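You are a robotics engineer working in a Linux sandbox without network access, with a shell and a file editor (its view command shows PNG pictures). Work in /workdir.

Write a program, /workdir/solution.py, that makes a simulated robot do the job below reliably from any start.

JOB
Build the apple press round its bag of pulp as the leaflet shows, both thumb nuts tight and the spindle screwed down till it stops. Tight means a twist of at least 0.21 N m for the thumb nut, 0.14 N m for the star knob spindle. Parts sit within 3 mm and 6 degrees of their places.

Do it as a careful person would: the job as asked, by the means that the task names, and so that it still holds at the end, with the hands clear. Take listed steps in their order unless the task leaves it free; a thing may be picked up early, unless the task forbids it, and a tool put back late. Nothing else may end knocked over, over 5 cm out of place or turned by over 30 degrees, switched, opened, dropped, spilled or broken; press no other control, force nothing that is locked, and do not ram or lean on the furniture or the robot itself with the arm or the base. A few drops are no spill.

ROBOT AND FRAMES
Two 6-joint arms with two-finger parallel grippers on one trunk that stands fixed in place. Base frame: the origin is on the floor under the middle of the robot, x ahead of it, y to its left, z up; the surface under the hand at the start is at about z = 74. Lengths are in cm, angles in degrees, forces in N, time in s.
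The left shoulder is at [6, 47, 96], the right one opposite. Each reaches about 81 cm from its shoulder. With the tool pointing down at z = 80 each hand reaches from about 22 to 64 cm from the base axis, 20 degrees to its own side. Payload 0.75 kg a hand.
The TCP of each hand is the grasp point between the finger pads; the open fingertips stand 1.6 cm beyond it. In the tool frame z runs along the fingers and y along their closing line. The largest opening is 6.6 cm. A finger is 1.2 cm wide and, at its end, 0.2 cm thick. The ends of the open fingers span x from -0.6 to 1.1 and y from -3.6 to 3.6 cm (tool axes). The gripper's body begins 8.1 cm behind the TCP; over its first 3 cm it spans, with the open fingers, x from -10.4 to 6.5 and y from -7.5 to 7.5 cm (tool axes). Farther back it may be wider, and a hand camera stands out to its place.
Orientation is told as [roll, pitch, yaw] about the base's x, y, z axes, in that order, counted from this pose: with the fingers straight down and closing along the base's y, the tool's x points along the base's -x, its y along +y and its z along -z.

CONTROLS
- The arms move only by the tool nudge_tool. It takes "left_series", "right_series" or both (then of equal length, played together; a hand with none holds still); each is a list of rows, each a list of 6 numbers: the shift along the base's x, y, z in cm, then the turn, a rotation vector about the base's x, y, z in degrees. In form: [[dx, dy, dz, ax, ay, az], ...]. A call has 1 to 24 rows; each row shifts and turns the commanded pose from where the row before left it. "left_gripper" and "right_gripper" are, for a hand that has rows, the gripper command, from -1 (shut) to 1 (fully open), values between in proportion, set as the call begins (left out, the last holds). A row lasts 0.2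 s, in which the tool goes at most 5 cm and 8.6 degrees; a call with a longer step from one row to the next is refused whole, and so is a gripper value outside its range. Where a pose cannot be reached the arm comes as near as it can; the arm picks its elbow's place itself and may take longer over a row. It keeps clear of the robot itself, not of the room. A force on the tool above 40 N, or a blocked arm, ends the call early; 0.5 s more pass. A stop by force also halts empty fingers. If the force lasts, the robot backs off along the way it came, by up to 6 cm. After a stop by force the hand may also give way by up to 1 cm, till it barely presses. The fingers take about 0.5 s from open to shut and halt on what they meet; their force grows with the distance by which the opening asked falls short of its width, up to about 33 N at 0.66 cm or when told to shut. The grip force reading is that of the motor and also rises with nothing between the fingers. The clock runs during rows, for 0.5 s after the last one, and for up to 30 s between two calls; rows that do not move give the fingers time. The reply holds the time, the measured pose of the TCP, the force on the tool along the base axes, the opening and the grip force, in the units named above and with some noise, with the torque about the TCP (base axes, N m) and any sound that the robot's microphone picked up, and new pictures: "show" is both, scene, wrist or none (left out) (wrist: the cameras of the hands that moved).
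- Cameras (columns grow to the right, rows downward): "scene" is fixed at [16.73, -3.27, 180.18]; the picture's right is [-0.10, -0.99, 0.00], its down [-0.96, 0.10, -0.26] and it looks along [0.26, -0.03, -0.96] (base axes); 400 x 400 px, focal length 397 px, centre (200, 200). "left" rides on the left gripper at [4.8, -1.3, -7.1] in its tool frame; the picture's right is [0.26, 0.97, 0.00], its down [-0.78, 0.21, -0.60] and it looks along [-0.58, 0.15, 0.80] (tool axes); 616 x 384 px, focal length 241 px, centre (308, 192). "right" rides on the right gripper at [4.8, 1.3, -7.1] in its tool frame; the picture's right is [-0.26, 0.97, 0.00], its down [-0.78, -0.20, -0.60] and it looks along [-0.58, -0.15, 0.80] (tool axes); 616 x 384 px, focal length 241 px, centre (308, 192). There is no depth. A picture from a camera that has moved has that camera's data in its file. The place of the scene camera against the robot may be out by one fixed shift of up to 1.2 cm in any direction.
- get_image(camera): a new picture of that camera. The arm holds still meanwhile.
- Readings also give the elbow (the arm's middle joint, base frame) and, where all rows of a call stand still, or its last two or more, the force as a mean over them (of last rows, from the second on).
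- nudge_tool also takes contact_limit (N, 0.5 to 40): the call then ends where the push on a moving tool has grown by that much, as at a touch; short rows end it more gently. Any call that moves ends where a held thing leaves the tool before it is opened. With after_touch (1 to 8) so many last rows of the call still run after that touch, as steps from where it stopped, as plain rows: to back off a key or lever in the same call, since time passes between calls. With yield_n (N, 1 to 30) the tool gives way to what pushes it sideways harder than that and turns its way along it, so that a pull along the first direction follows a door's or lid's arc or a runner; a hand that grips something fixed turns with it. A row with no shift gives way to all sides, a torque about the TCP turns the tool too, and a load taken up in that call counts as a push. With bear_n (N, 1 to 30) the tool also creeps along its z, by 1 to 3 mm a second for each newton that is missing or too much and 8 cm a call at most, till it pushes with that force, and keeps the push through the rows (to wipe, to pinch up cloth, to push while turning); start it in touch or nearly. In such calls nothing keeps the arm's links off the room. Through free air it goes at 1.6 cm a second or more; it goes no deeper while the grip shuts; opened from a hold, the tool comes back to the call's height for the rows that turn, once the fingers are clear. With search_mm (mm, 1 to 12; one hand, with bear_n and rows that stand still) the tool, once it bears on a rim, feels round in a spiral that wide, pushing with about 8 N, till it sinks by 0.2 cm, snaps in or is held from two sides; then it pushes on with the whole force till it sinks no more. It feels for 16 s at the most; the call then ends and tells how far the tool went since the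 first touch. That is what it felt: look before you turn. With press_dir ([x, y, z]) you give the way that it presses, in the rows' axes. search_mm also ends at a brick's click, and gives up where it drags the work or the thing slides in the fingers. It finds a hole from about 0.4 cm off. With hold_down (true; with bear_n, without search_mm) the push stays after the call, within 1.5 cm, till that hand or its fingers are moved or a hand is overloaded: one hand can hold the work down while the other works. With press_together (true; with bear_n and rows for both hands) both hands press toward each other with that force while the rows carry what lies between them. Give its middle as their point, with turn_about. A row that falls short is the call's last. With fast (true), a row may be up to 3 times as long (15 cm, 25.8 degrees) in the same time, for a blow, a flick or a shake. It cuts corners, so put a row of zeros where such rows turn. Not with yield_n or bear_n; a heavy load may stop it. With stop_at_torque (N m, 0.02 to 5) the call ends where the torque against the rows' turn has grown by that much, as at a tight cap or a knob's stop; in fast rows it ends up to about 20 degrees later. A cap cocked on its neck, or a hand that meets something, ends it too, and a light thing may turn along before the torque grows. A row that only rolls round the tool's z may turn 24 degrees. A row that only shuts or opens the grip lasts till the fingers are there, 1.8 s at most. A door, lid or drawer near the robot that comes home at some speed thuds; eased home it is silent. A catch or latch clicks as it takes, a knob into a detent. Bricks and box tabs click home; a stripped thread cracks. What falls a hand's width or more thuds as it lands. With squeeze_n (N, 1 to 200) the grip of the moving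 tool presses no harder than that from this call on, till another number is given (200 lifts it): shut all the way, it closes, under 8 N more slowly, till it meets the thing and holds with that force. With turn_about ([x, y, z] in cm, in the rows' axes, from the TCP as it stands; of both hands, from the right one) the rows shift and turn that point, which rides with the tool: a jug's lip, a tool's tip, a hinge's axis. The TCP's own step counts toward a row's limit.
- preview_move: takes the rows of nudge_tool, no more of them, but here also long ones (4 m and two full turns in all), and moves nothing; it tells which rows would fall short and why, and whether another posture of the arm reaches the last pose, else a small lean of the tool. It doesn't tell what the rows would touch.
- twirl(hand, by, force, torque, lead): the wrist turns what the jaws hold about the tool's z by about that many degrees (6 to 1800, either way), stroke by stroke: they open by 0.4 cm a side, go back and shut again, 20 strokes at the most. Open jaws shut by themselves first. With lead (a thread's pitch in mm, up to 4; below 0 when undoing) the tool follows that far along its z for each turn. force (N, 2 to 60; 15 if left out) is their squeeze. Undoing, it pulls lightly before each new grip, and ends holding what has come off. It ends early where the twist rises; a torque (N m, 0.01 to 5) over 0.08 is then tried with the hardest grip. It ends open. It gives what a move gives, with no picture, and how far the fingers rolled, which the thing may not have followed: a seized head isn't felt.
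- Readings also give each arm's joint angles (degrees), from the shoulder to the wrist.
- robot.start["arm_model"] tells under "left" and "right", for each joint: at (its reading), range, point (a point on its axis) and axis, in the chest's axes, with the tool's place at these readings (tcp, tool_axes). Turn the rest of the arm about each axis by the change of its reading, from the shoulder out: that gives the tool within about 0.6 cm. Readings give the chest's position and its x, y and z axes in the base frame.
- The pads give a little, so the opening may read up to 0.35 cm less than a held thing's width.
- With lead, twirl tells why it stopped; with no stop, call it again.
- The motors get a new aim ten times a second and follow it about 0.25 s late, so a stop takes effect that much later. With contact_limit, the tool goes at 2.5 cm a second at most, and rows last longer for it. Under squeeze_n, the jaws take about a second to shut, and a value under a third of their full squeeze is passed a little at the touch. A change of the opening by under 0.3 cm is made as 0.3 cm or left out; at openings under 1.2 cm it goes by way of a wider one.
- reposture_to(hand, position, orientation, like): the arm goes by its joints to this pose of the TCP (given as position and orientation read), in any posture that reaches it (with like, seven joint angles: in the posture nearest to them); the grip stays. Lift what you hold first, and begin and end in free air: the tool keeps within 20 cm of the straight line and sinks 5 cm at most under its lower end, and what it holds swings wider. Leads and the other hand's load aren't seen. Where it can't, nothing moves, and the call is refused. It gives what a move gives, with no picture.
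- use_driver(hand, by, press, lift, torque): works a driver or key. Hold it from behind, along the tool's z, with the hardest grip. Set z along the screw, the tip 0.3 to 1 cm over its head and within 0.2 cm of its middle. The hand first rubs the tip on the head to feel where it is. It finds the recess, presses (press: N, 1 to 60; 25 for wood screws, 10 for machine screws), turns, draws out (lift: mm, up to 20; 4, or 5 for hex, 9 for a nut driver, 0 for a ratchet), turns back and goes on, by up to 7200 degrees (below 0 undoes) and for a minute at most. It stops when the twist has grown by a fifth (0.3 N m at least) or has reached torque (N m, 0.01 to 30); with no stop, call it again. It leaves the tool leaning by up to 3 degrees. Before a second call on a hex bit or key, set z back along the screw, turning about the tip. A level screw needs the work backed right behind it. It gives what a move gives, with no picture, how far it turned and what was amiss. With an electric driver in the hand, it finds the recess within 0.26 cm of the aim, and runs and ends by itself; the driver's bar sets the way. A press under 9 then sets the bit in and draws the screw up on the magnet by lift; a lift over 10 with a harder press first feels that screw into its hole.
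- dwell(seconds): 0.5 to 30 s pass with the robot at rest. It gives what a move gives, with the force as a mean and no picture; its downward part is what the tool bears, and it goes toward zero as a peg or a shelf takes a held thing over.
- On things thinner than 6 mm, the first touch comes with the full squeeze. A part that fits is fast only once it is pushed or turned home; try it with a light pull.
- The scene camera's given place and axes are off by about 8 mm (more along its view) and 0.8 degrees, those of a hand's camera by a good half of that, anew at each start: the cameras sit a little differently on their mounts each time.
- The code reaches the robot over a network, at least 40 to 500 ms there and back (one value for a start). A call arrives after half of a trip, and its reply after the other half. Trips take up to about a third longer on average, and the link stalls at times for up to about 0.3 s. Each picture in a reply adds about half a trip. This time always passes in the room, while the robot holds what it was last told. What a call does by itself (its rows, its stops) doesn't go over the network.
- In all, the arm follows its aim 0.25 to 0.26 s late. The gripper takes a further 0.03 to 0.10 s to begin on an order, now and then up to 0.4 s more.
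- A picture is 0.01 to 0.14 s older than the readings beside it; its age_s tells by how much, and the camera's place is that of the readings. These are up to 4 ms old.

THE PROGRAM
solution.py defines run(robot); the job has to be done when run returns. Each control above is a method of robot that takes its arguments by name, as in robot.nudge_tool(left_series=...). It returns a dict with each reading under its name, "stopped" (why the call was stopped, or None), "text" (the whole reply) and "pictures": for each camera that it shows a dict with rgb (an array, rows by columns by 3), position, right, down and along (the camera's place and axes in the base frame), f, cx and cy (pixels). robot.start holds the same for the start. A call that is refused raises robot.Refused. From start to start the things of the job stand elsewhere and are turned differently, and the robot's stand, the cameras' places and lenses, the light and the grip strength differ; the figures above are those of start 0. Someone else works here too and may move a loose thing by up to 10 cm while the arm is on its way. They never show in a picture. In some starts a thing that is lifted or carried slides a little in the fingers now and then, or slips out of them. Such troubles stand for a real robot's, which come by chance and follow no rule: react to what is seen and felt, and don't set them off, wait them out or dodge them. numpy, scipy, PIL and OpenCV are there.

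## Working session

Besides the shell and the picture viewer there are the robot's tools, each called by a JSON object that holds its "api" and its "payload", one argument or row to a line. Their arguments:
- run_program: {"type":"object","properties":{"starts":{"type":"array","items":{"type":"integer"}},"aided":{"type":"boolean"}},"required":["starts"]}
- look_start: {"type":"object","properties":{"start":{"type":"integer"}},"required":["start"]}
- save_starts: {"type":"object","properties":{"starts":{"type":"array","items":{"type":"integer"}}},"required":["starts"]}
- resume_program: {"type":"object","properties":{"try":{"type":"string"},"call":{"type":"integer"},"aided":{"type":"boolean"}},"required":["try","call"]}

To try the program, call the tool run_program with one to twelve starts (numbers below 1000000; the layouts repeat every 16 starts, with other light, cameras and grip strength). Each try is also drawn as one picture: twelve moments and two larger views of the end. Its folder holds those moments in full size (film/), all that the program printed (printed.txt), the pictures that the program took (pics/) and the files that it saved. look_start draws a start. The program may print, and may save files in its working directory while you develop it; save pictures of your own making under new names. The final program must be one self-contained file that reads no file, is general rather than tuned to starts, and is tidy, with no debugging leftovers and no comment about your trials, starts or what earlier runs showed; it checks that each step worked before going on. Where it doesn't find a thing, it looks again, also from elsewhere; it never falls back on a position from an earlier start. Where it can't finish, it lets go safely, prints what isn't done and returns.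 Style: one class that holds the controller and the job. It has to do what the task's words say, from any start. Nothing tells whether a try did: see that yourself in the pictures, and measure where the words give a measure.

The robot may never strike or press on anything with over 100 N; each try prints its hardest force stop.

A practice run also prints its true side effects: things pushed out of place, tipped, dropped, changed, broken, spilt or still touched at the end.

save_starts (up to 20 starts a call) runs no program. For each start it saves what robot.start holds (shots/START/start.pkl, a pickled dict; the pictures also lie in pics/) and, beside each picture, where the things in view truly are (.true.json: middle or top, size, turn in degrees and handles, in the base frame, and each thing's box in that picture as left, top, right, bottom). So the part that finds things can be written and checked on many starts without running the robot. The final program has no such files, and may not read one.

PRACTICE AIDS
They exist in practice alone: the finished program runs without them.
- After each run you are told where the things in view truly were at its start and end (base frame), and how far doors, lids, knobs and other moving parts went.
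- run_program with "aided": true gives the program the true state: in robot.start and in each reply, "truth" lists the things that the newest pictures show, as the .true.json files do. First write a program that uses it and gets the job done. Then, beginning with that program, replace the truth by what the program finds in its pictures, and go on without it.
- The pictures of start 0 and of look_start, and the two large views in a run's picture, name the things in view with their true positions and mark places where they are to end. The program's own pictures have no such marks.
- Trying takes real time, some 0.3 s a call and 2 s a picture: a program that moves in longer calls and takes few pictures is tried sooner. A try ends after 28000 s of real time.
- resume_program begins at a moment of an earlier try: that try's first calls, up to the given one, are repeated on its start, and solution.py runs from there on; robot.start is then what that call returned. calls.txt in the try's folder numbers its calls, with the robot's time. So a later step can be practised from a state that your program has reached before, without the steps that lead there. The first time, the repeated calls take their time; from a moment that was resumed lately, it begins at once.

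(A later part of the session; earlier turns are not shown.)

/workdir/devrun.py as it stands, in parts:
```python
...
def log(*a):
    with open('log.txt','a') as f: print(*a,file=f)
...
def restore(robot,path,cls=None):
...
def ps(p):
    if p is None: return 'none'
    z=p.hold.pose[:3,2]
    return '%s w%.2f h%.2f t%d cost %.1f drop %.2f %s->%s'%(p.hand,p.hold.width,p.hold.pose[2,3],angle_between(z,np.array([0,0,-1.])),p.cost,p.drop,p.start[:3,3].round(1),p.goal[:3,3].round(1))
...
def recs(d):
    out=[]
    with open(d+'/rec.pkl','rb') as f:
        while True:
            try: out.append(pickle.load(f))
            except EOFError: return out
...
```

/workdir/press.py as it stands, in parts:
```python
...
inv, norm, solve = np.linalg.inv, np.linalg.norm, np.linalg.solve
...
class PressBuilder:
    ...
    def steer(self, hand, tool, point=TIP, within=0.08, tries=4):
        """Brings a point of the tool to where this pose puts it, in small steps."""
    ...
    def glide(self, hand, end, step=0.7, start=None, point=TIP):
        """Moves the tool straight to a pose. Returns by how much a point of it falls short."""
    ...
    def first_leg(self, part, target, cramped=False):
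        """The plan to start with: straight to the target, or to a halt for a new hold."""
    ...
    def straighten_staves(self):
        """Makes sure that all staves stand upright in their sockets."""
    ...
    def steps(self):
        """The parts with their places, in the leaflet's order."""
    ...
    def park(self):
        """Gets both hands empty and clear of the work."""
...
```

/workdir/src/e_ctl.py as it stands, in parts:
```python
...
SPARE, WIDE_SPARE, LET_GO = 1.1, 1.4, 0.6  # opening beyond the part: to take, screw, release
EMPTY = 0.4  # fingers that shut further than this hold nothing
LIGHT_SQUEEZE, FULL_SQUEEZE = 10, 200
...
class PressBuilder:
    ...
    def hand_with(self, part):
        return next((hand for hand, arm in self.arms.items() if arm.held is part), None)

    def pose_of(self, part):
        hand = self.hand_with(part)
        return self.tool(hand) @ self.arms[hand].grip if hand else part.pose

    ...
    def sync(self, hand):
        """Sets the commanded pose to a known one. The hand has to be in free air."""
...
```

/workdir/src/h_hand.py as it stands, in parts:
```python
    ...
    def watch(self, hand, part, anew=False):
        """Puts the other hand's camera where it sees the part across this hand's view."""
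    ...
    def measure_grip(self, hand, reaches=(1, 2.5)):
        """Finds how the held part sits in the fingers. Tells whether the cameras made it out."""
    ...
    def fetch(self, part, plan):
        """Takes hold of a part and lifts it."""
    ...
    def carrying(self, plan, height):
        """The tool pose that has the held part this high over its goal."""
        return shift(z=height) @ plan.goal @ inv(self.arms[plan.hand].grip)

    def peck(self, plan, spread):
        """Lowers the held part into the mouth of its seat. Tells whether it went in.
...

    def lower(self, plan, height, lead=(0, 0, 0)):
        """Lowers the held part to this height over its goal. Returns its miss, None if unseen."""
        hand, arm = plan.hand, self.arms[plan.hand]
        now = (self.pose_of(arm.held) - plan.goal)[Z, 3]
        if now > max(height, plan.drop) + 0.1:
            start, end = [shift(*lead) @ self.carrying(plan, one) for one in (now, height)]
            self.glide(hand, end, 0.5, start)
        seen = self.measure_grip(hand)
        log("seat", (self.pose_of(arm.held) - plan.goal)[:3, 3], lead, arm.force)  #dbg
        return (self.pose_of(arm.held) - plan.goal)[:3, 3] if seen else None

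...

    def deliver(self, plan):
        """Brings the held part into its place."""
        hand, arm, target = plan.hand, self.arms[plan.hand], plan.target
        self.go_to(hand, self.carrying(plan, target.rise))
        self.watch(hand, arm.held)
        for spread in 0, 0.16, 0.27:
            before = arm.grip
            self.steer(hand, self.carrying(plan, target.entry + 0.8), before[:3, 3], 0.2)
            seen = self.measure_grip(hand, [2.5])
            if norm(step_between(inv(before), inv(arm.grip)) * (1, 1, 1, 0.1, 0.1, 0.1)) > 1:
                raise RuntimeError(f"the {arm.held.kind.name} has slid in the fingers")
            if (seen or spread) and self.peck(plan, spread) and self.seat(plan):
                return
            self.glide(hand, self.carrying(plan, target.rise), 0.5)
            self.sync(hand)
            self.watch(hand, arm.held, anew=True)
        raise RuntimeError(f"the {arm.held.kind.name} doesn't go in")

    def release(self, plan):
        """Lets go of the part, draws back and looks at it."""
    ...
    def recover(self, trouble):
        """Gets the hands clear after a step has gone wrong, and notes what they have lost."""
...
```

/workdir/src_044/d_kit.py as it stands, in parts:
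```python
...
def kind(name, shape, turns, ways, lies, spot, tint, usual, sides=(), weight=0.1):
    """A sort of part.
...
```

```bash
cd /workdir; export OMP_NUM_THREADS=1 OPENBLAS_NUM_THREADS=1; cat src/c_arm.py; cat > t63.py <<'E'
import sys; from devrun import *
np.set_printoptions(precision=2,suppress=True,linewidth=200)
R=recs('runs/'+sys.argv[1]); t0,t1=float(sys.argv[2]),float(sys.argv[3]); clock=0
for r in R:
    if r[0]=='send':
        _,h,aim,aims,before,after,trim,clock,held,force=r
        if t0<clock<t1: print('   send',h[0],len(aims),'daim',aims[-1]-aim,'dq',after-before,'trim',trim,'F',force,round(clock))
    elif t0<clock<t1: print('steer',r[1][0],r[2],r[3])
E
grep CHECKPOINT runs/057_start112/log.txt | sed -n 10,15p; python t63.py 057_start112 1285 1331
```

```text
# ---------------------------------------------------------------- the arms

SIDE = {"left": -1, "right": 1}
OTHER = {"left": "right", "right": "left"}
OPEN = 6.6
TIP = np.array([0.25, 0.0, 1.55])  # between the fingertips, in the tool frame
NAIL = np.array([0.72, 0.0, 1.6])  # their corner on the camera's side
JOINT_LOW = np.array([-40, -70, 24, -160, 12, -166])
JOINT_HIGH = np.array([110, 66, 160, 160, 120, 166])
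REST = np.array([12.0, -25, 112, 0, 80, 0])
FRICTION = np.array([0.23, 0.72, 0.45, 0.15, 0.12, 0.3])  # how far each joint trails its command
GIVE = np.array([0, 0.57, 0.45, 1.9, 1.7, 0])  # how soft each joint is under a load
LEVERS = np.array([1.2, 1.2, 0.8, 0.4, 0.45, 0.2])  # the most that a degree moves the hand
FINGER_CORNERS = np.array([
    [-0.239, -0.018, 1.509], [0.743, 0.0, 1.552], [0.089, 0.193, -0.249], [1.741, 0.618, -3.797],
    [0.942, 0.579, -4.281], [-2.4, 0.588, -4.574], [1.659, 2.112, -2.962], [0.677, 0.196, 1.649],
    [-1.19, 0.534, -3.901]])
FINGER = [slab(-4.2, (-2.3, 1.85, 0.58, 2.6), 1.6, (-0.23, 0.75, 0.0, 0.2), step=0),
          slab(-8.0, (-2.5, 3.3, 0.5, 2.6), -5.0, step=0),
          slab(-5.0, (-2.55, 3.0, 0.6, 2.6), -3.9, (-2.2, 1.8, 0.6, 2.5), step=0)]
PALM = [slab(-11.0, (-3.7, 3.3, -7.5, 7.5), -7.6, step=0),
        slab(-14.3, (-11.2, -3.7, -2.2, 2.2), -9.3, step=0),
        slab(-15.0, (-3.7, 2.5, -2.4, 2.4), -11.0, step=0)]
TRUNK = [slab(60, (-30, 18.8, -62, 62), 84.5, step=0)] + [
    box(13, 13, 84, 101, 6, 47 * side, step=0) for side in (-1, 1)]
LINK_RADIUS = 4.2


def shoulder(hand):
    return shift(6, -47 * SIDE[hand], 96)


def chain(hand, joints):
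    """Poses of the elbow and the tool, from the shoulder, at these six joint readings."""
    q, side = np.moveaxis(np.asarray(joints, float), -1, 0), SIDE[hand]
    elbow = spin(Z, side * q[0]) @ spin(Y, q[1]) @ shift(6, 0, 30) @ spin(Y, q[2] - 90)
    wrist = elbow @ shift(30) @ spin(X, side * q[3]) @ spin(Y, q[4]) @ spin(X, side * q[5])
    return elbow, wrist @ shift(20) @ spin(Y, 90)


def unchain(hand, tool):
    """The joint readings for tool poses given from the shoulder; NaN where out of reach."""
    wrist = tool[..., :3, 3] - 20 * tool[..., :3, 2]
    upper, bend = np.hypot(30, 6), np.arctan2(6, 30)
    with np.errstate(invalid="ignore"):
        knee = np.arccos(((wrist ** 2).sum(-1) - upper ** 2 - 900) / (60 * upper))
    rise = np.arctan2(np.hypot(wrist[..., 0], wrist[..., 1]), wrist[..., 2])
    q0, q1, q2 = np.degrees([np.arctan2(wrist[..., 1], wrist[..., 0]), rise - bend - np.arctan2(
        30 * np.sin(knee), upper + 30 * np.cos(knee)), knee + bend])
    w = spin(Y, 90 - q1 - q2) @ spin(Z, -q0) @ tool @ spin(Y, -90)
    q3, q4, q5 = np.degrees([np.arctan2(w[..., 1, 0], -w[..., 2, 0]),
                             np.arccos(w[..., 0, 0].clip(-1, 1)),
                             np.arctan2(w[..., 0, 1], w[..., 0, 2])])
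    side = SIDE[hand]
    return np.stack([side * q0, q1, q2, side * q3, q4, side * q5], -1)


def slack(joints):
    """How many degrees the joints stay inside their working range (-99: out of reach)."""
    room = np.minimum(joints - JOINT_LOW, JOINT_HIGH - joints).min(-1)
    return np.nan_to_num(room, nan=-99.0)


def sag(joints):
    """Command minus reading, in the middle of each joint's friction band."""
    lean = np.radians(np.asarray(joints)[..., 1:2] + 10)
    return (-0.75 - 1.05 * np.sin(lean)) * np.eye(6)[1] + (0, 0, -0.35, 0, 0, 0)


def sweep(start, end, step):
    """Joint readings from start to end, so that no point of the hand moves more than `step`."""
    count = int(norm((end - start) * LEVERS) / step) + 1
    return start + (end - start) * np.arange(1, count + 1)[:, None] / count


def camera_mount(hand):
    """The nominal pose of a hand's camera in the tool frame."""
    side = SIDE[hand]
    return shift(4.8, 1.265 * side, -7.08) @ spin(Z, 14.8 * side) @ spin(Y, -36.64) @ spin(Z, 90)


def mirrored(shape, width):
    """Both fingers at this opening, from the shape of one."""
    one = placed(shape, shift(y=width / 2))
    return one + placed(one, np.diag([1.0, -1, 1, 1]))


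def finger_edges(width):
    """The edges of the fingers that the hand's own camera sees."""
    pairs = (0, 1), (0, 5), (7, 6), (1, 3), (2, 4), (2, 8)
    return mirrored([wires([FINGER_CORNERS[list(pair)] for pair in pairs], 0.25)], width)


def camera_body(hand):
    return [box(2.3, 2.2, -9.6, -7.0, 5.45, 1.3 * SIDE[hand], step=0)]


def link(start, end):
    """A stretch of the arm between two points."""
    pose, way = shift(*start), unit(end - start)
    across = unit(np.cross(way, (0.3, 0.5, 0.8)))
    pose[:3, :3] = np.c_[across, np.cross(way, across), way]
    return placed([drum(LINK_RADIUS, -1.5, norm(end - start) + 1.5, step=0)], pose)

CHECKPOINT step8 669 cpu 98 clock 992.6
CHECKPOINT step9 698 cpu 103 clock 1036.5
CHECKPOINT step10 955 cpu 127 clock 1330.4
CHECKPOINT step11 1172 cpu 144 clock 1538.7
CHECKPOINT step12 1319 cpu 158 clock 1677.0
CHECKPOINT step13 1353 cpu 160 clock 1723.0
   send r 1 daim [ 0.05 -0.71 -0.47  0.16 -0.29 -0.02] dq [ 0.06 -0.04  0.01  0.07 -0.33  0.03] trim [ 0.03  0.49 -0.27 -0.06 -0.06 -0.06] F [-1.5 -1.3 -4.4] 1286
   send r 1 daim [-0.67  1.01  2.54 -0.08 -1.15 -0.66] dq [-0.02 -0.74  1.59  0.33 -1.73 -0.54] trim [ 0.06  0.48 -0.31 -0.06  0.01 -0.06] F [3.7 7.1 7.7] 1286
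   send r 5 daim [ 0.43 -3.77 -3.15 -0.17  4.16  0.72] dq [ 0.34 -1.88 -2.78 -0.42  4.6   0.97] trim [ 0.06  0.48 -0.31 -0.06  0.01 -0.06] F [ 0.7 -0.8 -3.3] 1289
   send r 6 daim [-8.06  4.38 -4.86 -5.38 -5.46 44.08] dq [-7.67  2.92 -4.64 -5.05 -5.01 43.72] trim [ 0.06  0.48 -0.31 -0.06  0.01 -0.06] F [-8.  -6.2 -0.1] 1294
steer r 0 [ 0.09  0.09 -0.51  0.   -0.37  0.1 ]
   send r 1 daim [ 0.32  1.8  -0.12 -0.46 -0.6   0.28] dq [ 0.02  0.13  0.9  -0.33 -0.62 -0.05] trim [0. 0. 0. 0. 0. 0.] F [-5.1 -3.8  0.5] 1295
steer r 1 [ 0.2   0.31  0.09  0.52 -0.48 -0.03]
   send r 1 daim [ 0.04 -0.76 -0.76  0.33 -0.49  0.02] dq [ 0.15  0.1  -0.14 -0.06 -0.66  0.26] trim [ 0.03  0.09 -0.2   0.06 -0.11  0.  ] F [ 3.4  2.2 -0.7] 1296
steer r 2 [0.05 0.03 0.07 0.1  0.07 0.07]
   send r 4 daim [-0.31  3.39 -0.15  0.06 -2.48 -0.29] dq [-0.01  2.4  -0.27  0.35 -2.13 -0.19] trim [ 0.    0.09 -0.24  0.13 -0.11  0.  ] F [-8.4 -5.6  1.2] 1298
steer r 0 [ 0.09 -0.05 -0.3  -0.14 -0.11 -0.  ]
   send r 1 daim [-0.15 -0.04  0.94 -0.29 -0.03  0.29] dq [-0.06  0.1   0.38 -0.15 -0.49 -0.18] trim [ 0.    0.09 -0.24  0.13 -0.11  0.  ] F [2.8 3.  1. ] 1298
steer r 1 [ 0.05  0.07 -0.01  0.01  0.   -0.16]
   send r 6 daim [ 0.34 -3.   -3.43  0.04  3.98  0.33] dq [ 0.01 -1.15 -2.72 -0.13  4.07  0.48] trim [ 0.01  0.14 -0.35  0.12 -0.07  0.  ] F [ 1.3  1.1 -4.7] 1301
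   send r 5 daim [-0.21 -1.47 -4.92 -0.03  6.61  0.03] dq [-0.05 -1.64 -4.8   0.02  6.34 -0.12] trim [ 0.01  0.14 -0.35  0.12 -0.07  0.  ] F [ 0.2  0.7 -5.7] 1303
   send r 12 daim [  6.91  -5.28  18.32 -12.1   -5.56  70.58] dq [  6.69  -5.24  16.91 -11.9   -5.07  70.49] trim [ 0.01  0.14 -0.35  0.12 -0.07  0.  ] F [ 7.9  6.8 -1.7] 1306
steer r 0 [-0.07 -0.14 -0.36 -0.17  0.11 -0.  ]
steer r 0 [-0.17 -0.09 -0.64 -0.61  0.16 -0.02]
   send r 1 daim [ 0.19  1.35  0.89 -0.43 -0.66  0.48] dq [ 0.19  0.03  0.71 -0.16 -0.19  0.16] trim [0. 0. 0. 0. 0. 0.] F [1.6 0.  1.4] 1310
steer r 1 [ 0.15  0.03 -0.2  -0.16 -0.13 -0.14]
   send r 1 daim [-0.21  0.05 -0.77 -0.15 -0.31  0.19] dq [ 0.02  0.07  0.01 -0.06 -0.25  0.25] trim [-0.01  0.15 -0.15 -0.05  0.01  0.04] F [-5.6 -5.1 -0.9] 1310
steer r 2 [ 0.07 -0.03 -0.17 -0.29  0.04  0.02]
   send r 1 daim [ 0.01  0.09 -0.04 -0.08  0.1  -0.27] dq [-0.03  0.23 -0.17 -0.33 -0.1  -0.09] trim [-0.01  0.24 -0.18 -0.11 -0.01  0.04] F [-3.8 -3.6 -0.9] 1311
steer r 3 [-0.08 -0.   -0.06 -0.1   0.28 -0.16]
   send r 1 daim [ 0.24 -0.65  0.36  0.35  0.25 -0.02] dq [ 0.04 -0.05  0.09  0.04  0.12  0.13] trim [-0.01  0.24 -0.15 -0.05 -0.01  0.04] F [ 0.6 -0.2 -1.7] 1312
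   send r 4 daim [-0.24  1.6   1.3  -0.36 -1.83  0.7 ] dq [ 0.    0.59  1.36 -0.06 -1.97  0.4 ] trim [-0.02  0.24 -0.15 -0.01  0.03  0.04] F [0.6 0.7 0.5] 1313
   send r 1 daim [-0.    0.2   0.2  -0.   -0.39  0.09] dq [-0.01  0.33  0.04  0.02 -0.26  0.44] trim [-0.02  0.24 -0.15 -0.01  0.03  0.04] F [ 1.3 -0.6 -0.2] 1314
steer r 0 [-0.03  0.15  0.16 -0.04  0.86  0.45]
   send r 1 daim [-0.52  0.17 -1.08  0.89  0.16 -1.23] dq [ 0.11  0.05 -0.43  0.61  0.77 -0.92] trim [-0.02  0.24 -0.15 -0.01  0.03  0.04] F [-6.8 -6.3 -1. ] 1315
steer r 1 [ 0.27 -0.02  0.06  0.02  0.17 -0.19]
   send r 1 daim [-0.1   0.12 -0.29  0.07  0.05  0.21] dq [-0.18  0.32 -0.82  0.22  0.36 -0.07] trim [-0.1   0.27 -0.22 -0.02 -0.07  0.07] F [-3.6 -2.8  0.1] 1316
steer r 2 [-0.   -0.11 -0.08 -0.2   0.15  0.07]
   send r 1 daim [-0.04  0.13  0.21 -0.1   0.6  -0.46] dq [-0.01 -0.02  0.14  0.    0.16 -0.19] trim [-0.12  0.21 -0.05 -0.08 -0.07  0.07] F [-1.7 -0.5  0.4] 1317
steer r 3 [ 0.1  -0.01  0.01  0.03 -0.06 -0.07]
   send r 1 daim [-0.03  0.01 -0.4   0.   -0.31  0.32] dq [-0.1   0.01  0.   -0.02 -0.25 -0.09] trim [-0.14  0.24 -0.05 -0.08 -0.08  0.09] F [-3.7 -3.6 -1. ] 1318
   send r 1 daim [ 0.33  0.38  1.11 -0.13 -0.48  0.41] dq [-0.01  0.2   0.05 -0.06 -0.49  0.45] trim [-0.12  0.25 -0.08 -0.08 -0.02  0.09] F [1.3 2.  4.6] 1318
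steer r 0 [-0.37  0.01  0.36 -0.61  0.07  0.47]
   send r 1 daim [ 0.25 -1.72 -1.14 -0.3   0.73 -0.74] dq [ 0.28 -0.36 -0.06 -0.34  1.04 -0.29] trim [-0.12  0.25 -0.08 -0.08 -0.02  0.09] F [-0.9 -1.6 -4.3] 1320
steer r 1 [-0.07  0.11  0.08  0.14 -0.1  -0.01]
   send r 1 daim [ 0.07 -0.06  0.46  0.26 -0.12  0.39] dq [ 0.01 -0.   -0.06  0.07  0.19 -0.03] trim [-0.1   0.24 -0.08 -0.01 -0.04  0.09] F [ 3.1  3.2 -3.5] 1320
steer r 2 [-0.02  0.12  0.07  0.2  -0.23  0.01]
   send r 1 daim [ 0.04 -0.02  0.42 -0.15 -0.08 -0.01] dq [ 0.01 -0.12  0.25 -0.02 -0.43  0.14] trim [-0.06  0.21 -0.08 -0.02 -0.04  0.09] F [ 6.9  6.9 -2.7] 1321
steer r 3 [-0.04  0.07  0.06 -0.04 -0.03  0.05]
   send r 1 daim [ 0.04  0.67 -0.84 -0.02  0.16  0.04] dq [ 0.04 -0.04  0.1  -0.09 -0.15  0.18] trim [-0.02  0.22 -0.16 -0.02  0.06  0.09] F [-1.  -1.4 -3.9] 1322
   send r 1 daim [ 0.21  0.79  1.61 -0.2  -0.91  0.7 ] dq [ 0.05  0.05  0.17 -0.07 -0.41  0.21] trim [ 0.    0.22 -0.23 -0.02  0.14  0.09] F [4.2 3.5 7.2] 1323
steer r 0 [-0.22  0.04  0.38 -0.55  0.05  0.24]
   send r 1 daim [-0.08 -1.52 -1.55 -0.28  0.87 -0.54] dq [ 0.2  -0.37 -0.22 -0.08  1.25 -0.07] trim [ 0.    0.22 -0.23 -0.02  0.14  0.09] F [-0.8 -0.8 -6. ] 1324
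steer r 1 [ 0.05  0.13  0.02  0.03 -0.29  0.18]
   send r 1 daim [ 0.06  1.45 -0.07 -0.1  -0.28  0.06] dq [ 0.05  0.06 -0.28 -0.17 -0.18 -0.02] trim [ 0.03  0.25 -0.24 -0.06 -0.    0.09] F [-7.1 -6.7 -1.6] 1325
steer r 2 [-0.09 -0.02 -0.11 -0.14  0.1   0.01]
   send r 1 daim [ 0.03  0.05  0.87  0.14  0.34 -0.01] dq [0.12 0.09 0.21 0.04 0.4  0.16] trim [ 0.05  0.25 -0.16 -0.06 -0.03  0.09] F [-3.  -2.6  1.8] 1325
steer r 3 [ 0.17  0.1   0.14  0.3  -0.39  0.15]
   send r 1 daim [-0.47 -1.47 -0.91 -0.19 -0.41  0.06] dq [ 0.02 -0.03 -0.81  0.06 -0.   -0.08] trim [ 0.02  0.24 -0.2  -0.06 -0.16  0.09] F [-1.2 -1.  -3.8] 1326
   send r 2 daim [ 0.75  1.31  2.24 -0.17 -1.09  0.83] dq [ 0.21 -0.39  1.98 -1.04 -1.85  1.06] trim [-0.    0.23 -0.   -0.12 -0.31  0.09] F [6.3 4.7 6.2] 1327
   send r 5 daim [ 0.55 -4.14 -2.39 -0.27  4.14 -0.51] dq [ 0.75 -2.53 -2.01 -0.33  4.39 -0.34] trim [-0.    0.23 -0.   -0.12 -0.31  0.09] F [-0.7 -0.9 -3.1] 1330
```

```bash
cd /workdir; export OMP_NUM_THREADS=1 OPENBLAS_NUM_THREADS=1; cp -r src src_057; python - <<'E'
p='src/h_hand.py'; s=open(p).read()
a=s.index('    def lower(self, plan'); b=s.index('    def deliver(self')
new='''    def seen_miss(self, plan):
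        """How far the cameras see the held part from its goal; None if they don't make it out."""
        seen, arm = self.measure_grip(plan.hand), self.arms[plan.hand]
        log("seat", (self.pose_of(arm.held) - plan.goal)[:3, 3], arm.force)  #dbg
        return (self.pose_of(arm.held) - plan.goal)[:3, 3] if seen else None

    def lower(self, plan, height):
        """Lowers the held part to this height over its goal. Returns its miss, None if unseen."""
        now = (self.pose_of(self.arms[plan.hand].held) - plan.goal)[Z, 3]
        if now > max(height, plan.drop) + 0.1:
            self.glide(plan.hand, self.carrying(plan, height), 0.5, self.carrying(plan, now))
        return self.seen_miss(plan)

    def seat(self, plan):
        """Takes a part that has entered its seat all the way down. Tells whether it is there."""
        miss, highest = self.lower(plan, plan.drop - 0.05), plan.drop + 0.22
        if miss is None or miss[Z] > highest:
            miss = self.lower(plan, plan.drop - 0.25)
        widest = max(plan.target.within, 0.4)
        return miss is not None and miss[Z] < highest and norm(miss[:2]) < widest

    def centre(self, plan):
        """Holds a part just over the middle of its loose seat. Tells whether it is there."""
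        miss, foot = self.lower(plan, HOVER + 0.15), self.arms[plan.hand].grip[:3, 3]
        for near in 0.08, 0.1, 0.13, 0.2:
            self.steer(plan.hand, self.carrying(plan, HOVER), foot, 0.06, tries=8)
            miss = self.seen_miss(plan)
            if miss is not None and norm(miss[:2]) < near and miss[Z] < HOVER + 0.2:
                return True
        return False

'''
s=s[:a]+new+s[b:]
s=s.replace('''        self.watch(hand, arm.held)
        for spread in 0, 0.16, 0.27:''','''        self.watch(hand, arm.held)
        finish = self.centre if target.loose else self.seat
        for spread in 0, 0.16, 0.27:''').replace('self.peck(plan, spread) and self.seat(plan):','self.peck(plan, spread) and finish(plan):')
s=s.replace('''        miss, foot = self.lower(plan, HOVER + 0.15), self.arms[plan.hand].grip[:3, 3]
''','''        self.lower(plan, HOVER + 0.15)
        foot = self.arms[plan.hand].grip[:3, 3]
''')
open(p,'w').write(s)
p='src/e_ctl.py'; s=open(p).read()
s=s.replace('''EMPTY = 0.4''','''HOVER = 0.25  # how high over a loose seat a part is centred and let go
EMPTY = 0.4''')
open(p,'w').write(s)
E
./build.sh; cat > solution.py <<'E'
import sys; sys.path.insert(0,'/workdir')
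from devrun import *
@guard
def run(robot):
    b=restore(robot,'/workdir/runs/057_start112/step9.ck'); CENTRE.append(np.array([48,-8,74.]))
    for h in b.arms: b.sync(h)
    b.straighten_staves()
    for part,target in list(b.steps())[10:13]:
        log('STEP',part.kind.name)
        for k in range(4):
            try:
                plan=b.first_leg(part,target); log("MOVE", part.kind.name, ps(plan))
                if not b.hand_with(part): b.fetch(part,plan)
                b.deliver(plan); b.release(plan); log('RESULT',(part.pose-target.pose)[:3,3])
            except b.troubles as t: b.recover(t)
    b.park()
E
```

```text
undefined set() unused set()
unknown attrs set() 2029 lines
```

{"api": "resume_program", "payload": {
  "try": "057_start112",
  "call": 698,
  "aided": true
}}

```text
start 112: the program ran to its end; ended at 2043 s after 790 calls; force stops 2, the hardest at 40 N; side effects: none; picture: runs/058_start112/film.png
truly, at the start (base frame, cm): stave middle [56.5, 26.0, 79.1], turned -90.0 degrees; stave middle [56.5, 20.2, 79.1], turned -90.0 degrees; stave middle [56.5, 14.4, 79.1], turned -90.0 degrees; stave middle [56.5, 8.6, 79.1], turned -90.0 degrees; stave middle [48.0, 26.0, 79.1], turned -90.0 degrees; stave middle [48.0, 20.2, 79.1], turned -90.0 degrees; stave middle [48.0, 14.4, 79.1], turned -90.0 degrees; stave middle [48.0, 8.6, 79.1], turned -90.0 degrees; stave middle [39.5, 26.0, 79.1], turned -90.0 degrees; stave middle [39.5, 20.2, 79.1], turned -90.0 degrees; steel hoop middle [32.5, -29.8, 75.8], turned 13.0 degrees; apple pulp bag middle [41.0, -44.1, 78.9], turned -95.0 degrees; pressing plate middle [50.5, -27.0, 76.8], turned -90.0 degrees; cross beam middle [58.5, -34.0, 76.9], turned -90.0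 degrees; black sleeve middle [31.5, 12.4, 76.7], turned 36.0 degrees; black sleeve middle [27.7, -2.2, 74.8], turned -91.0 degrees
truly, at the end (base frame, cm): stave middle [53.1, -9.6, 81.7], turned -108.0 degrees; stave middle [53.1, -6.3, 81.7], turned -72.0 degrees; stave middle [51.1, -12.3, 81.7], turned -144.0 degrees; stave middle [51.1, -3.7, 81.7], turned -36.0 degrees; stave middle [48.0, -13.3, 81.7], turned -180.0 degrees; stave middle [48.0, -2.7, 81.7], turned 0.0 degrees; stave middle [46.7, -9.9, 78.8], turned -39.0 degrees; stave middle [44.9, -3.8, 81.7], turned -144.0 degrees; stave middle [43.0, -9.7, 81.7], turned -72.0 degrees; stave middle [43.0, -6.4, 81.7], turned 71.0 degrees; steel hoop middle [48.0, -8.0, 85.5], turned 141.0 degrees; apple pulp bag middle [48.0, -7.7, 82.9], turned -121.0 degrees; pressing plate middle [50.5, -27.0, 76.8], turned -90.0 degrees; cross beam middle [58.5, -34.0, 76.9], turned -90.0 degrees; black sleeve middle [31.5, 12.4, 76.7], turned 36.0 degrees; black sleeve middle [27.7, -2.2, 74.8], turned -91.0 degrees
Trouble: the hoop doesn't go in.
Trouble: the hoop doesn't go in.
Trouble: the hoop doesn't go in.
Trouble: the hoop doesn't go in.
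Trouble: the right arm stopped short: stopped in row 1 (right hand): the force on the tool passed its limit at 40 N (the readings are from after the stop); the commanded pose is now the measured one.
Trouble: the bag has slid in the fingers.
Trouble: the right arm stopped short: stopped in row 1 (right hand): the force on the tool passed its limit at 40 N (the readings are from after the stop); the commanded pose is now the measured one.
Trouble: there is no free way for the right arm.
Trouble: neither hand can take the plate to its place.
Trouble: neither hand can take the plate to its place.
Trouble: neither hand can take the plate to its place.
Trouble: the bag doesn't go in.
```

```bash
cd /workdir; grep -v "fix \|\[s[0-9]\|NOW\|^watch" runs/058_start112/log.txt | cut -c1-150 | head -120
```

```text
review 0.80 282 [ 0.44 -0.13 -0.02]
review 0.87 249 [-0.01  0.02 -0.03]
review 0.81 231 [ 0.01 -0.06 -0.04]
review 0.75 246 [-0.04  0.02 -0.05]
review 0.78 148 [-0.02 -0.03 -0.04]
review 0.81 227 [ 0.01  0.05 -0.07]
review 0.81 82 [-0.05  0.   -0.05]
review 0.80 187 [-0.03 -0.08 -0.02]
review 0.65 46 [ 0.01 -0.02 -0.03]
review 0.81 108 [ 0.01 -0.02 -0.06]
touch -1.5637262069680369 right [ 0.27  0.23 -0.93]
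upright [-0.17 -0.06 -0.42] [6.4 4.7 7. ]
upright [-0.22  0.09 -0.51] [9.7 6.7 1.3]
upright [ 0.31 -0.05  0.2 ] [-0.3 -1.  -4.6]
review 0.81 144 [-0.03  0.01 -0.03]
review 0.80 200 [ 0.01  0.01 -0.02]
review 0.81 144 [-0.02 -0.05 -0.04]
review 0.83 271 [-0.02  0.03 -0.04]
review 0.85 134 [-0.03 -0.04 -0.03]
review 0.80 275 [-0.    0.01 -0.02]
review 0.84 194 [-0.07 -0.03 -0.01]
review 0.81 197 [-0.06 -0.05 -0.03]
review 0.89 176 [ 0.04 -0.03 -0.01]
review 0.83 161 [ 0.05 -0.09 -0.01]
STEP hoop
MOVE hoop right w1.82 h2.15 t0 cost 1.3 drop 0.00 [-15.5 -21.8   0.9]->[ 0.   0.  10.6]
part [ 0.03  0.01 -0.03  0.43 -0.62 -0.  ] 0.81 167
   TRUE hoop free 1 [-15.5 -21.8   1.8] minus est [0.   0.03 0.04] 0 yaw 13.0 10.0
shut 1.56 1.82 [-0.   -0.04 -0.01]
lift [-0.07 -0.2  -0.31] 1.56 [-0.8  0.2 -6.1]
grip [ 0.3  -0.12 -0.23  1.04  0.08  0.26] 0.78 285
   TRUE hoop held 2 [ 0.1 -0.1 14.2] minus est [-0.05  0.06 -0.  ] 2 yaw 91.0 89.7
enter [0. 0. 0.] [0. 0. 0.] [-0.24 -0.23 -0.64] [1.3 0.4 6.9]
  push [-0.47 -0.32 -0.68] [ 4.4  3.8 12.9]
enter [-0.28 -0.19  0.  ] [0. 0. 0.] [-0.09 -0.02 -0.66] [3.3 3.8 9.3]
  push [-0.23 -0.04 -0.67] [ 3.7  2.7 12.2]
enter [-0.42 -0.22  0.  ] [0. 0. 0.] [ 0.29  0.16 -0.65] [ 0.8 -1.1  7.2]
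  push [ 0.04  0.18 -0.66] [ 3.1  2.3 12.5]
grip [ 0.   -0.    0.04  0.41  0.04  0.02] 0.74 264
   TRUE hoop held 2 [-0.1  0.3 13.5] minus est [-0.1   0.09 -0.02] 0 yaw 91.0 90.1
enter [0. 0. 0.] [0. 0. 0.] [-0.01  0.01 -0.58] [-5.7 -6.4  5.2]
  push [-0.21 -0.09 -0.61] [ 0.2 -1.4  8.8]
enter [-0.13 -0.06  0.  ] [-0.07  0.14  0.  ] [-0.17  0.01 -0.64] [5.5 4.6 9.3]
  push [-0.26  0.   -0.63] [ 2.1  0.8 11.5]
enter [-0.28 -0.05  0.  ] [-0.14 -0.07  0.  ] [ 0.36 -0.02 -0.62] [-0.1  0.8  5.3]
  push [ 0.18  0.01 -0.62] [-2.  -2.9  7.5]
enter [-0.17 -0.05  0.  ] [ 0.07 -0.14  0.  ] [-0.13 -0.08 -0.65] [-0.5 -1.3  6.7]
  push [-0.18 -0.11 -0.64] [2.  0.  9.9]
enter [-0.28 -0.12  0.  ] [0.14 0.07 0.  ] [ 0.08 -0.05 -0.64] [2.2 2.4 7. ]
  push [-0.07 -0.02 -0.66] [ 4.2  2.1 11.8]
grip [-0.   -0.01 -0.09  0.86  0.16 -0.08] 0.73 285
   TRUE hoop held 2 [ 0.   0.3 13.7] minus est [ 0.02  0.07 -0.05] 1 yaw 91.0 90.0
enter [0. 0. 0.] [0. 0. 0.] [-0.34 -0.08 -0.73] [3.  3.8 7.7]
  push [-0.59 -0.05 -0.74] [ 2.9  1.3 10. ]
enter [-0.35 -0.03  0.  ] [-0.19  0.19  0.  ] [-0.03 -0.12 -0.78] [4.7 2.9 9.3]
  push [-0.05 -0.11 -0.77] [ 0.9 -0.2 11.3]
enter [-0.38 -0.09  0.  ] [-0.19 -0.19  0.  ] [ 0.09 -0.09 -0.73] [1.6 1.9 8.2]
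  push [-0.01 -0.08 -0.71] [ 2.8  2.  11.2]
enter [-0.38 -0.14  0.  ] [ 0.19 -0.19  0.  ] [ 0.3   0.18 -0.14] [ 1.9 -0.1  1.4]
grip [-0.   -0.01 -0.    0.45  0.39 -0.01] 0.68 278
   TRUE hoop held 2 [-0.1  0.  11.6] minus est [ 0.03  0.07 -0.02] 1 yaw 91.0 89.9
seat [-0.12 -0.08  0.14] [-7.3 -8.9 -0.3]
grip [-0.    0.01 -0.03 -0.07 -0.14 -0.02] 0.71 280
   TRUE hoop held 2 [ 0.   0.2 11.6] minus est [0.02 0.04 0.04] 1 yaw 91.0 90.1
seat [-0.02  0.16  0.08] [-3.  -4.2  1.8]
grip [-0.   -0.01  0.02  0.23 -0.16 -0.04] 0.7 280
   TRUE hoop held 2 [ 0.   0.3 11.6] minus est [-0.03  0.08  0.01] 1 yaw 91.0 90.1
seat [0.03 0.22 0.11] [-6.5 -8.   1.6]
grip [-0.    0.02 -0.08 -0.3  -0.19 -0.  ] 0.69 279
   TRUE hoop held 2 [ 0.1  0.2 11.6] minus est [ 0.02 -0.01  0.03] 1 yaw 91.0 89.9
seat [0.07 0.22 0.09] [2.  1.2 3.6]
grip [-0.01 -0.01  0.02  0.26 -0.23  0.08] 0.7 280
   TRUE hoop held 2 [ 0.   0.3 11.6] minus est [-0.01  0.06  0.  ] 1 yaw 91.0 90.0
seat [0.01 0.24 0.12] [ 0.1 -3.2  6.4]
TROUBLE the hoop doesn't go in [2.97, 1.54]
MOVE hoop right w1.66 h1.79 t2 cost 1.5 drop 0.00 [ 0.   0.  10.6]->[ 0.   0.  10.6]
grip [-0.01  0.    0.06  0.59  0.13  0.06] 0.76 281
   TRUE hoop held 2 [-0.2  0.3 13.7] minus est [0.01 0.06 0.01] 2 yaw 141.0 140.1
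enter [0. 0. 0.] [0. 0. 0.] [ 0.03 -0.05 -0.15] [1.2 2.  2. ]
grip [ 0.    0.01 -0.05 -0.24 -0.24  0.05] 0.69 279
   TRUE hoop held 2 [-0.2  0.1 11.6] minus est [-0.    0.06 -0.01] 1 yaw 141.0 139.6
seat [-0.21  0.03  0.13] [-1.5 -1.9  0.5]
grip [-0.    0.02  0.03  0.36 -0.06  0.04] 0.69 279
   TRUE hoop held 2 [-0.1  0.3 11.6] minus est [0.02 0.08 0.02] 1 yaw 141.0 140.0
seat [-0.12  0.23  0.1 ] [3.6 3.4 0.9]
grip [-0.   -0.01  0.01  0.1   0.13 -0.05] 0.72 279
   TRUE hoop held 2 [-0.1  0.2 11.6] minus est [0.   0.02 0.02] 1 yaw 141.0 140.1
seat [-0.1   0.18  0.1 ] [-6.7 -6.8  0.4]
grip [ 0.   -0.01 -0.03 -0.16 -0.2  -0.02] 0.7 279
   TRUE hoop held 2 [-0.1  0.2 11.6] minus est [ 0.03 -0.01  0.03] 1 yaw 141.0 140.2
seat [-0.13  0.21  0.09] [-2.9 -2.6 -3. ]
grip [-0.   -0.01 -0.01  0.15 -0.4  -0.05] 0.7 278
   TRUE hoop held 2 [-0.1  0.2 11.5] minus est [ 0.02  0.04 -0.06] 1 yaw 141.0 140.1
seat [-0.12  0.17  0.08] [5.9 5.2 8.5]
grip [0.   0.02 0.1  0.49 0.88 0.11] 0.69 289
   TRUE hoop held 2 [ 0.   0.3 13.6] minus est [0.04 0.02 0.03] 1 yaw 141.0 139.9
enter [0. 0. 0.] [0. 0. 0.] [ 0.01 -0.06 -0.26] [1.2 2.1 1.9]
grip [-0.    0.01 -0.07 -0.14 -0.35 -0.01] 0.79 286
   TRUE hoop held 2 [-0.2  0.1 11.7] minus est [-0.    0.01 -0.02] 0 yaw 141.0 140.1
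seat [-0.2   0.09  0.24] [-1.4 -1.1  1.4]
grip [-0.01 -0.02  0.03  0.08  0.01  0.08] 0.8 288
   TRUE hoop held 2 [-0.1  0.2 11.5] minus est [0.01 0.02 0.01] 0 yaw 141.0 139.9
seat [-0.11  0.19  0.01] [-4.2 -5.7  0.8]
grip [-0.01 -0.01  0.    0.11 -0.11  0.  ] 0.78 289
   TRUE hoop held 2 [-0.2  0.2 11.5] minus est [0.04 0.02 0.04] 0 yaw 141.0 140.0
seat [-0.24  0.18 -0.02] [-0.9 -0.6  0.6]
grip [-0.    0.03 -0.02 -0.01  0.08  0.05] 0.8 288
   TRUE hoop held 2 [-0.1  0.3 11.5] minus est [0.   0.03 0.  ] 1 yaw 141.0 139.9
seat [-0.1   0.27  0.02] [-1.9 -2.4  2.7]
grip [-0.   -0.05  0.04  0.01  0.04  0.02] 0.82 288
   TRUE hoop held 2 [-0.2  0.3 11.5] minus est [-0.02  0.08  0.04] 0 yaw 141.0 140.0
seat [-0.18  0.22 -0.02] [-2.6 -2.3  1. ]
grip [-0.    0.01 -0.04 -0.04 -0.46 -0.03] 0.77 280
   TRUE hoop held 2 [-0.2  0.2 13.2] minus est [ 0.03  0.04 -0.02] 0 yaw 141.0 140.0
enter [0. 0. 0.] [0. 0. 0.] [-0.22 -0.25 -0.89] [ 0.8 -0.3  5.5]
  push [ 0.   -0.11 -0.01] [0.9 1.5 1.9]
grip [ 0.    0.01 -0.05 -0.43 -0.11  0.04] 0.7 280
   TRUE hoop held 2 [-0.2  0.3 11.8] minus est [-0.04  0.04 -0.05] 1 yaw 141.0 140.0
seat [-0.17  0.25  0.37] [-1.5 -0.9  0.5]
grip [-0.01  0.01 -0.05 -0.09 -0.5   0.01] 0.68 278
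```

```bash
cd /workdir; grep -v "fix \|\[s[0-9]\|NOW\|^watch\|^grip\|TRUE" runs/058_start112/log.txt | cut -c1-130 | awk '/^STEP bag/{f=1} f' | head -60;  export OMP_NUM_THREADS=1; python - <<'E'
from devrun import *
np.set_printoptions(precision=2,suppress=True,linewidth=200)
R=recs('runs/058_start112'); seq=[]; n=0
for r in R:
    if r[0]=='steer':
        if r[2]==0:
            if len(seq)>5:
                n+=1
                if n in (1,2,3,6,7,8,20,21): print(' '.join('(%.2f %.2f %.2f)'%tuple(m[:3]) for m in seq))
            seq=[]
        seq.append(r[3])
E
```

```text
STEP bag
MOVE bag right w2.35 h8.17 t6 cost 7.6 drop 0.00 [ -7.  -36.1   0.9]->[0.  0.  3.5]
part [-0.04  0.01 -0.    0.11  0.44  0.  ] 0.75 58
shut 2.24 2.35 [0.04 0.02 0.07]
lift [ 0.05  0.02 -0.16] 2.24 [ 0.4  1.  -7.7]
enter [0. 0. 0.] [0. 0. 0.] [0.13 0.03 0.29] [12.  11.5 -1. ]
seat [0.14 0.2  1.71] [5.  5.5 9. ]
seat [-0.02 -0.14  1.44] [ 2.3  5.2 18.7]
seat [-0.03 -0.58  1.43] [ 8.2  9.2 30.6]
  ! 1285 nudge_tool stopped in row 1 (right hand): the force on the tool passed its limit at 40 {'stops so far': '1, the hardest a
TROUBLE the right arm stopped short: stopped in row 1 (right hand): the force on the tool passed its limit at 40 N (the readings a
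  ! 1286 dwell None {'stops so far': '1, the hardest at 40 N'}
  ! 1287 nudge_tool None {'stops so far': '1, the hardest at 40 N'}
  ! 1288 reposture_to None {'stops so far': '1, the hardest at 40 N'}
MOVE bag right w2.34 h7.92 t36 cost 0.7 drop 0.00 [0.  0.  3.5]->[0.  0.  3.5]
  ! 1289 nudge_tool None {'stops so far': '1, the hardest at 40 N'}
  ! 1290 nudge_tool None {'stops so far': '1, the hardest at 40 N'}
margin 0.25
  ! 1291 nudge_tool None {'stops so far': '1, the hardest at 40 N'}
  ! 1292 nudge_tool None {'stops so far': '1, the hardest at 40 N'}
  ! 1293 nudge_tool None {'stops so far': '1, the hardest at 40 N'}
  ! 1294 reposture_to None {'stops so far': '1, the hardest at 40 N'}
  ! 1295 nudge_tool None {'stops so far': '1, the hardest at 40 N'}
  ! 1296 nudge_tool None {'stops so far': '1, the hardest at 40 N'}
  ! 1297 reposture_to None {'stops so far': '1, the hardest at 40 N'}
TROUBLE the bag has slid in the fingers [2.97, 2.24]
  ! 1300 dwell None {'stops so far': '1, the hardest at 40 N'}
MOVE bag right w2.34 h7.54 t46 cost 9.2 drop 0.00 [-14.  -8.   5.]->[-14.  -8.   5.]
  ! 1301 nudge_tool None {'stops so far': '1, the hardest at 40 N'}
  ! 1302 nudge_tool None {'stops so far': '1, the hardest at 40 N'}
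  ! 1303 nudge_tool None {'stops so far': '1, the hardest at 40 N'}
  ! 1304 reposture_to None {'stops so far': '1, the hardest at 40 N'}
  ! 1305 nudge_tool None {'stops so far': '1, the hardest at 40 N'}
  ! 1306 reposture_to None {'stops so far': '1, the hardest at 40 N'}
  ! 1307 nudge_tool None {'stops so far': '1, the hardest at 40 N'}
  ! 1308 nudge_tool None {'stops so far': '1, the hardest at 40 N'}
  ! 1309 nudge_tool None {'stops so far': '1, the hardest at 40 N'}
  ! 1312 nudge_tool None {'stops so far': '1, the hardest at 40 N'}
  ! 1313 nudge_tool None {'stops so far': '1, the hardest at 40 N'}
  ! 1314 nudge_tool None {'stops so far': '1, the hardest at 40 N'}
enter [0. 0. 0.] [0. 0. 0.] [ 0.   -0.06 -0.26] [-2.8 -9.2  2.6]
  ! 1315 nudge_tool None {'stops so far': '1, the hardest at 40 N'}
seat [0.2  0.1  0.24] [ -4.  -10.    2.3]
  ! 1318 nudge_tool None {'stops so far': '1, the hardest at 40 N'}
seat [0.17 0.21 0.27] [ -5.  -10.7   8.3]
  ! 1321 nudge_tool None {'stops so far': '1, the hardest at 40 N'}
  ! 1322 reposture_to None {'stops so far': '1, the hardest at 40 N'}
  ! 1323 nudge_tool None {'stops so far': '1, the hardest at 40 N'}
  ! 1324 nudge_tool None {'stops so far': '1, the hardest at 40 N'}
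  ! 1325 nudge_tool None {'stops so far': '1, the hardest at 40 N'}
  ! 1326 nudge_tool None {'stops so far': '1, the hardest at 40 N'}
  ! 1327 reposture_to None {'stops so far': '1, the hardest at 40 N'}
  ! 1330 nudge_tool None {'stops so far': '1, the hardest at 40 N'}
  ! 1331 nudge_tool None {'stops so far': '1, the hardest at 40 N'}
  ! 1332 nudge_tool None {'stops so far': '1, the hardest at 40 N'}
  ! 1333 nudge_tool None {'stops so far': '1, the hardest at 40 N'}
enter [0. 0. 0.] [0. 0. 0.] [-0.   -0.17 -0.26] [-0.8 -3.7 -1.3]
  ! 1334 nudge_tool None {'stops so far': '1, the hardest at 40 N'}
seat [ 0.2   0.22 -0.09] [-1.6 -6.2 -0.1]
  ! 1337 nudge_tool None {'stops so far': '1, the hardest at 40 N'}
(0.12 0.08 0.11) (0.04 -0.01 -0.49) (-0.14 -0.21 -0.51) (0.02 0.21 -0.11) (-0.16 -0.09 -0.12) (0.01 0.15 -0.05) (-0.14 -0.00 -0.11) (-0.09 0.02 -0.09)
(-0.03 -0.22 0.14) (-0.05 0.02 -0.52) (-0.07 -0.18 -0.15) (-0.07 0.05 -0.05) (-0.12 0.02 -0.06) (-0.12 -0.02 -0.09) (-0.13 -0.03 -0.11) (-0.11 0.02 -0.08)
(0.11 -0.19 0.24) (0.01 0.14 -0.12) (-0.07 -0.14 -0.05) (-0.04 -0.10 -0.05) (-0.02 -0.09 -0.04) (0.13 0.04 -0.01) (0.09 -0.00 0.01) (-0.05 -0.10 -0.06)
(0.02 -0.10 0.03) (-0.12 0.08 -0.19) (-0.08 -0.02 -0.21) (-0.14 -0.05 -0.17) (-0.10 0.00 -0.16) (-0.01 0.02 -0.14)
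(0.17 -0.20 0.08) (-0.05 0.07 -0.20) (-0.12 -0.13 -0.17) (-0.07 -0.10 -0.15) (-0.02 -0.05 -0.10) (-0.01 -0.04 -0.08)
(0.17 -0.26 0.16) (-0.00 0.09 -0.16) (-0.15 -0.05 -0.19) (0.05 0.04 -0.13) (-0.01 -0.03 -0.16) (0.02 0.01 -0.14)
```

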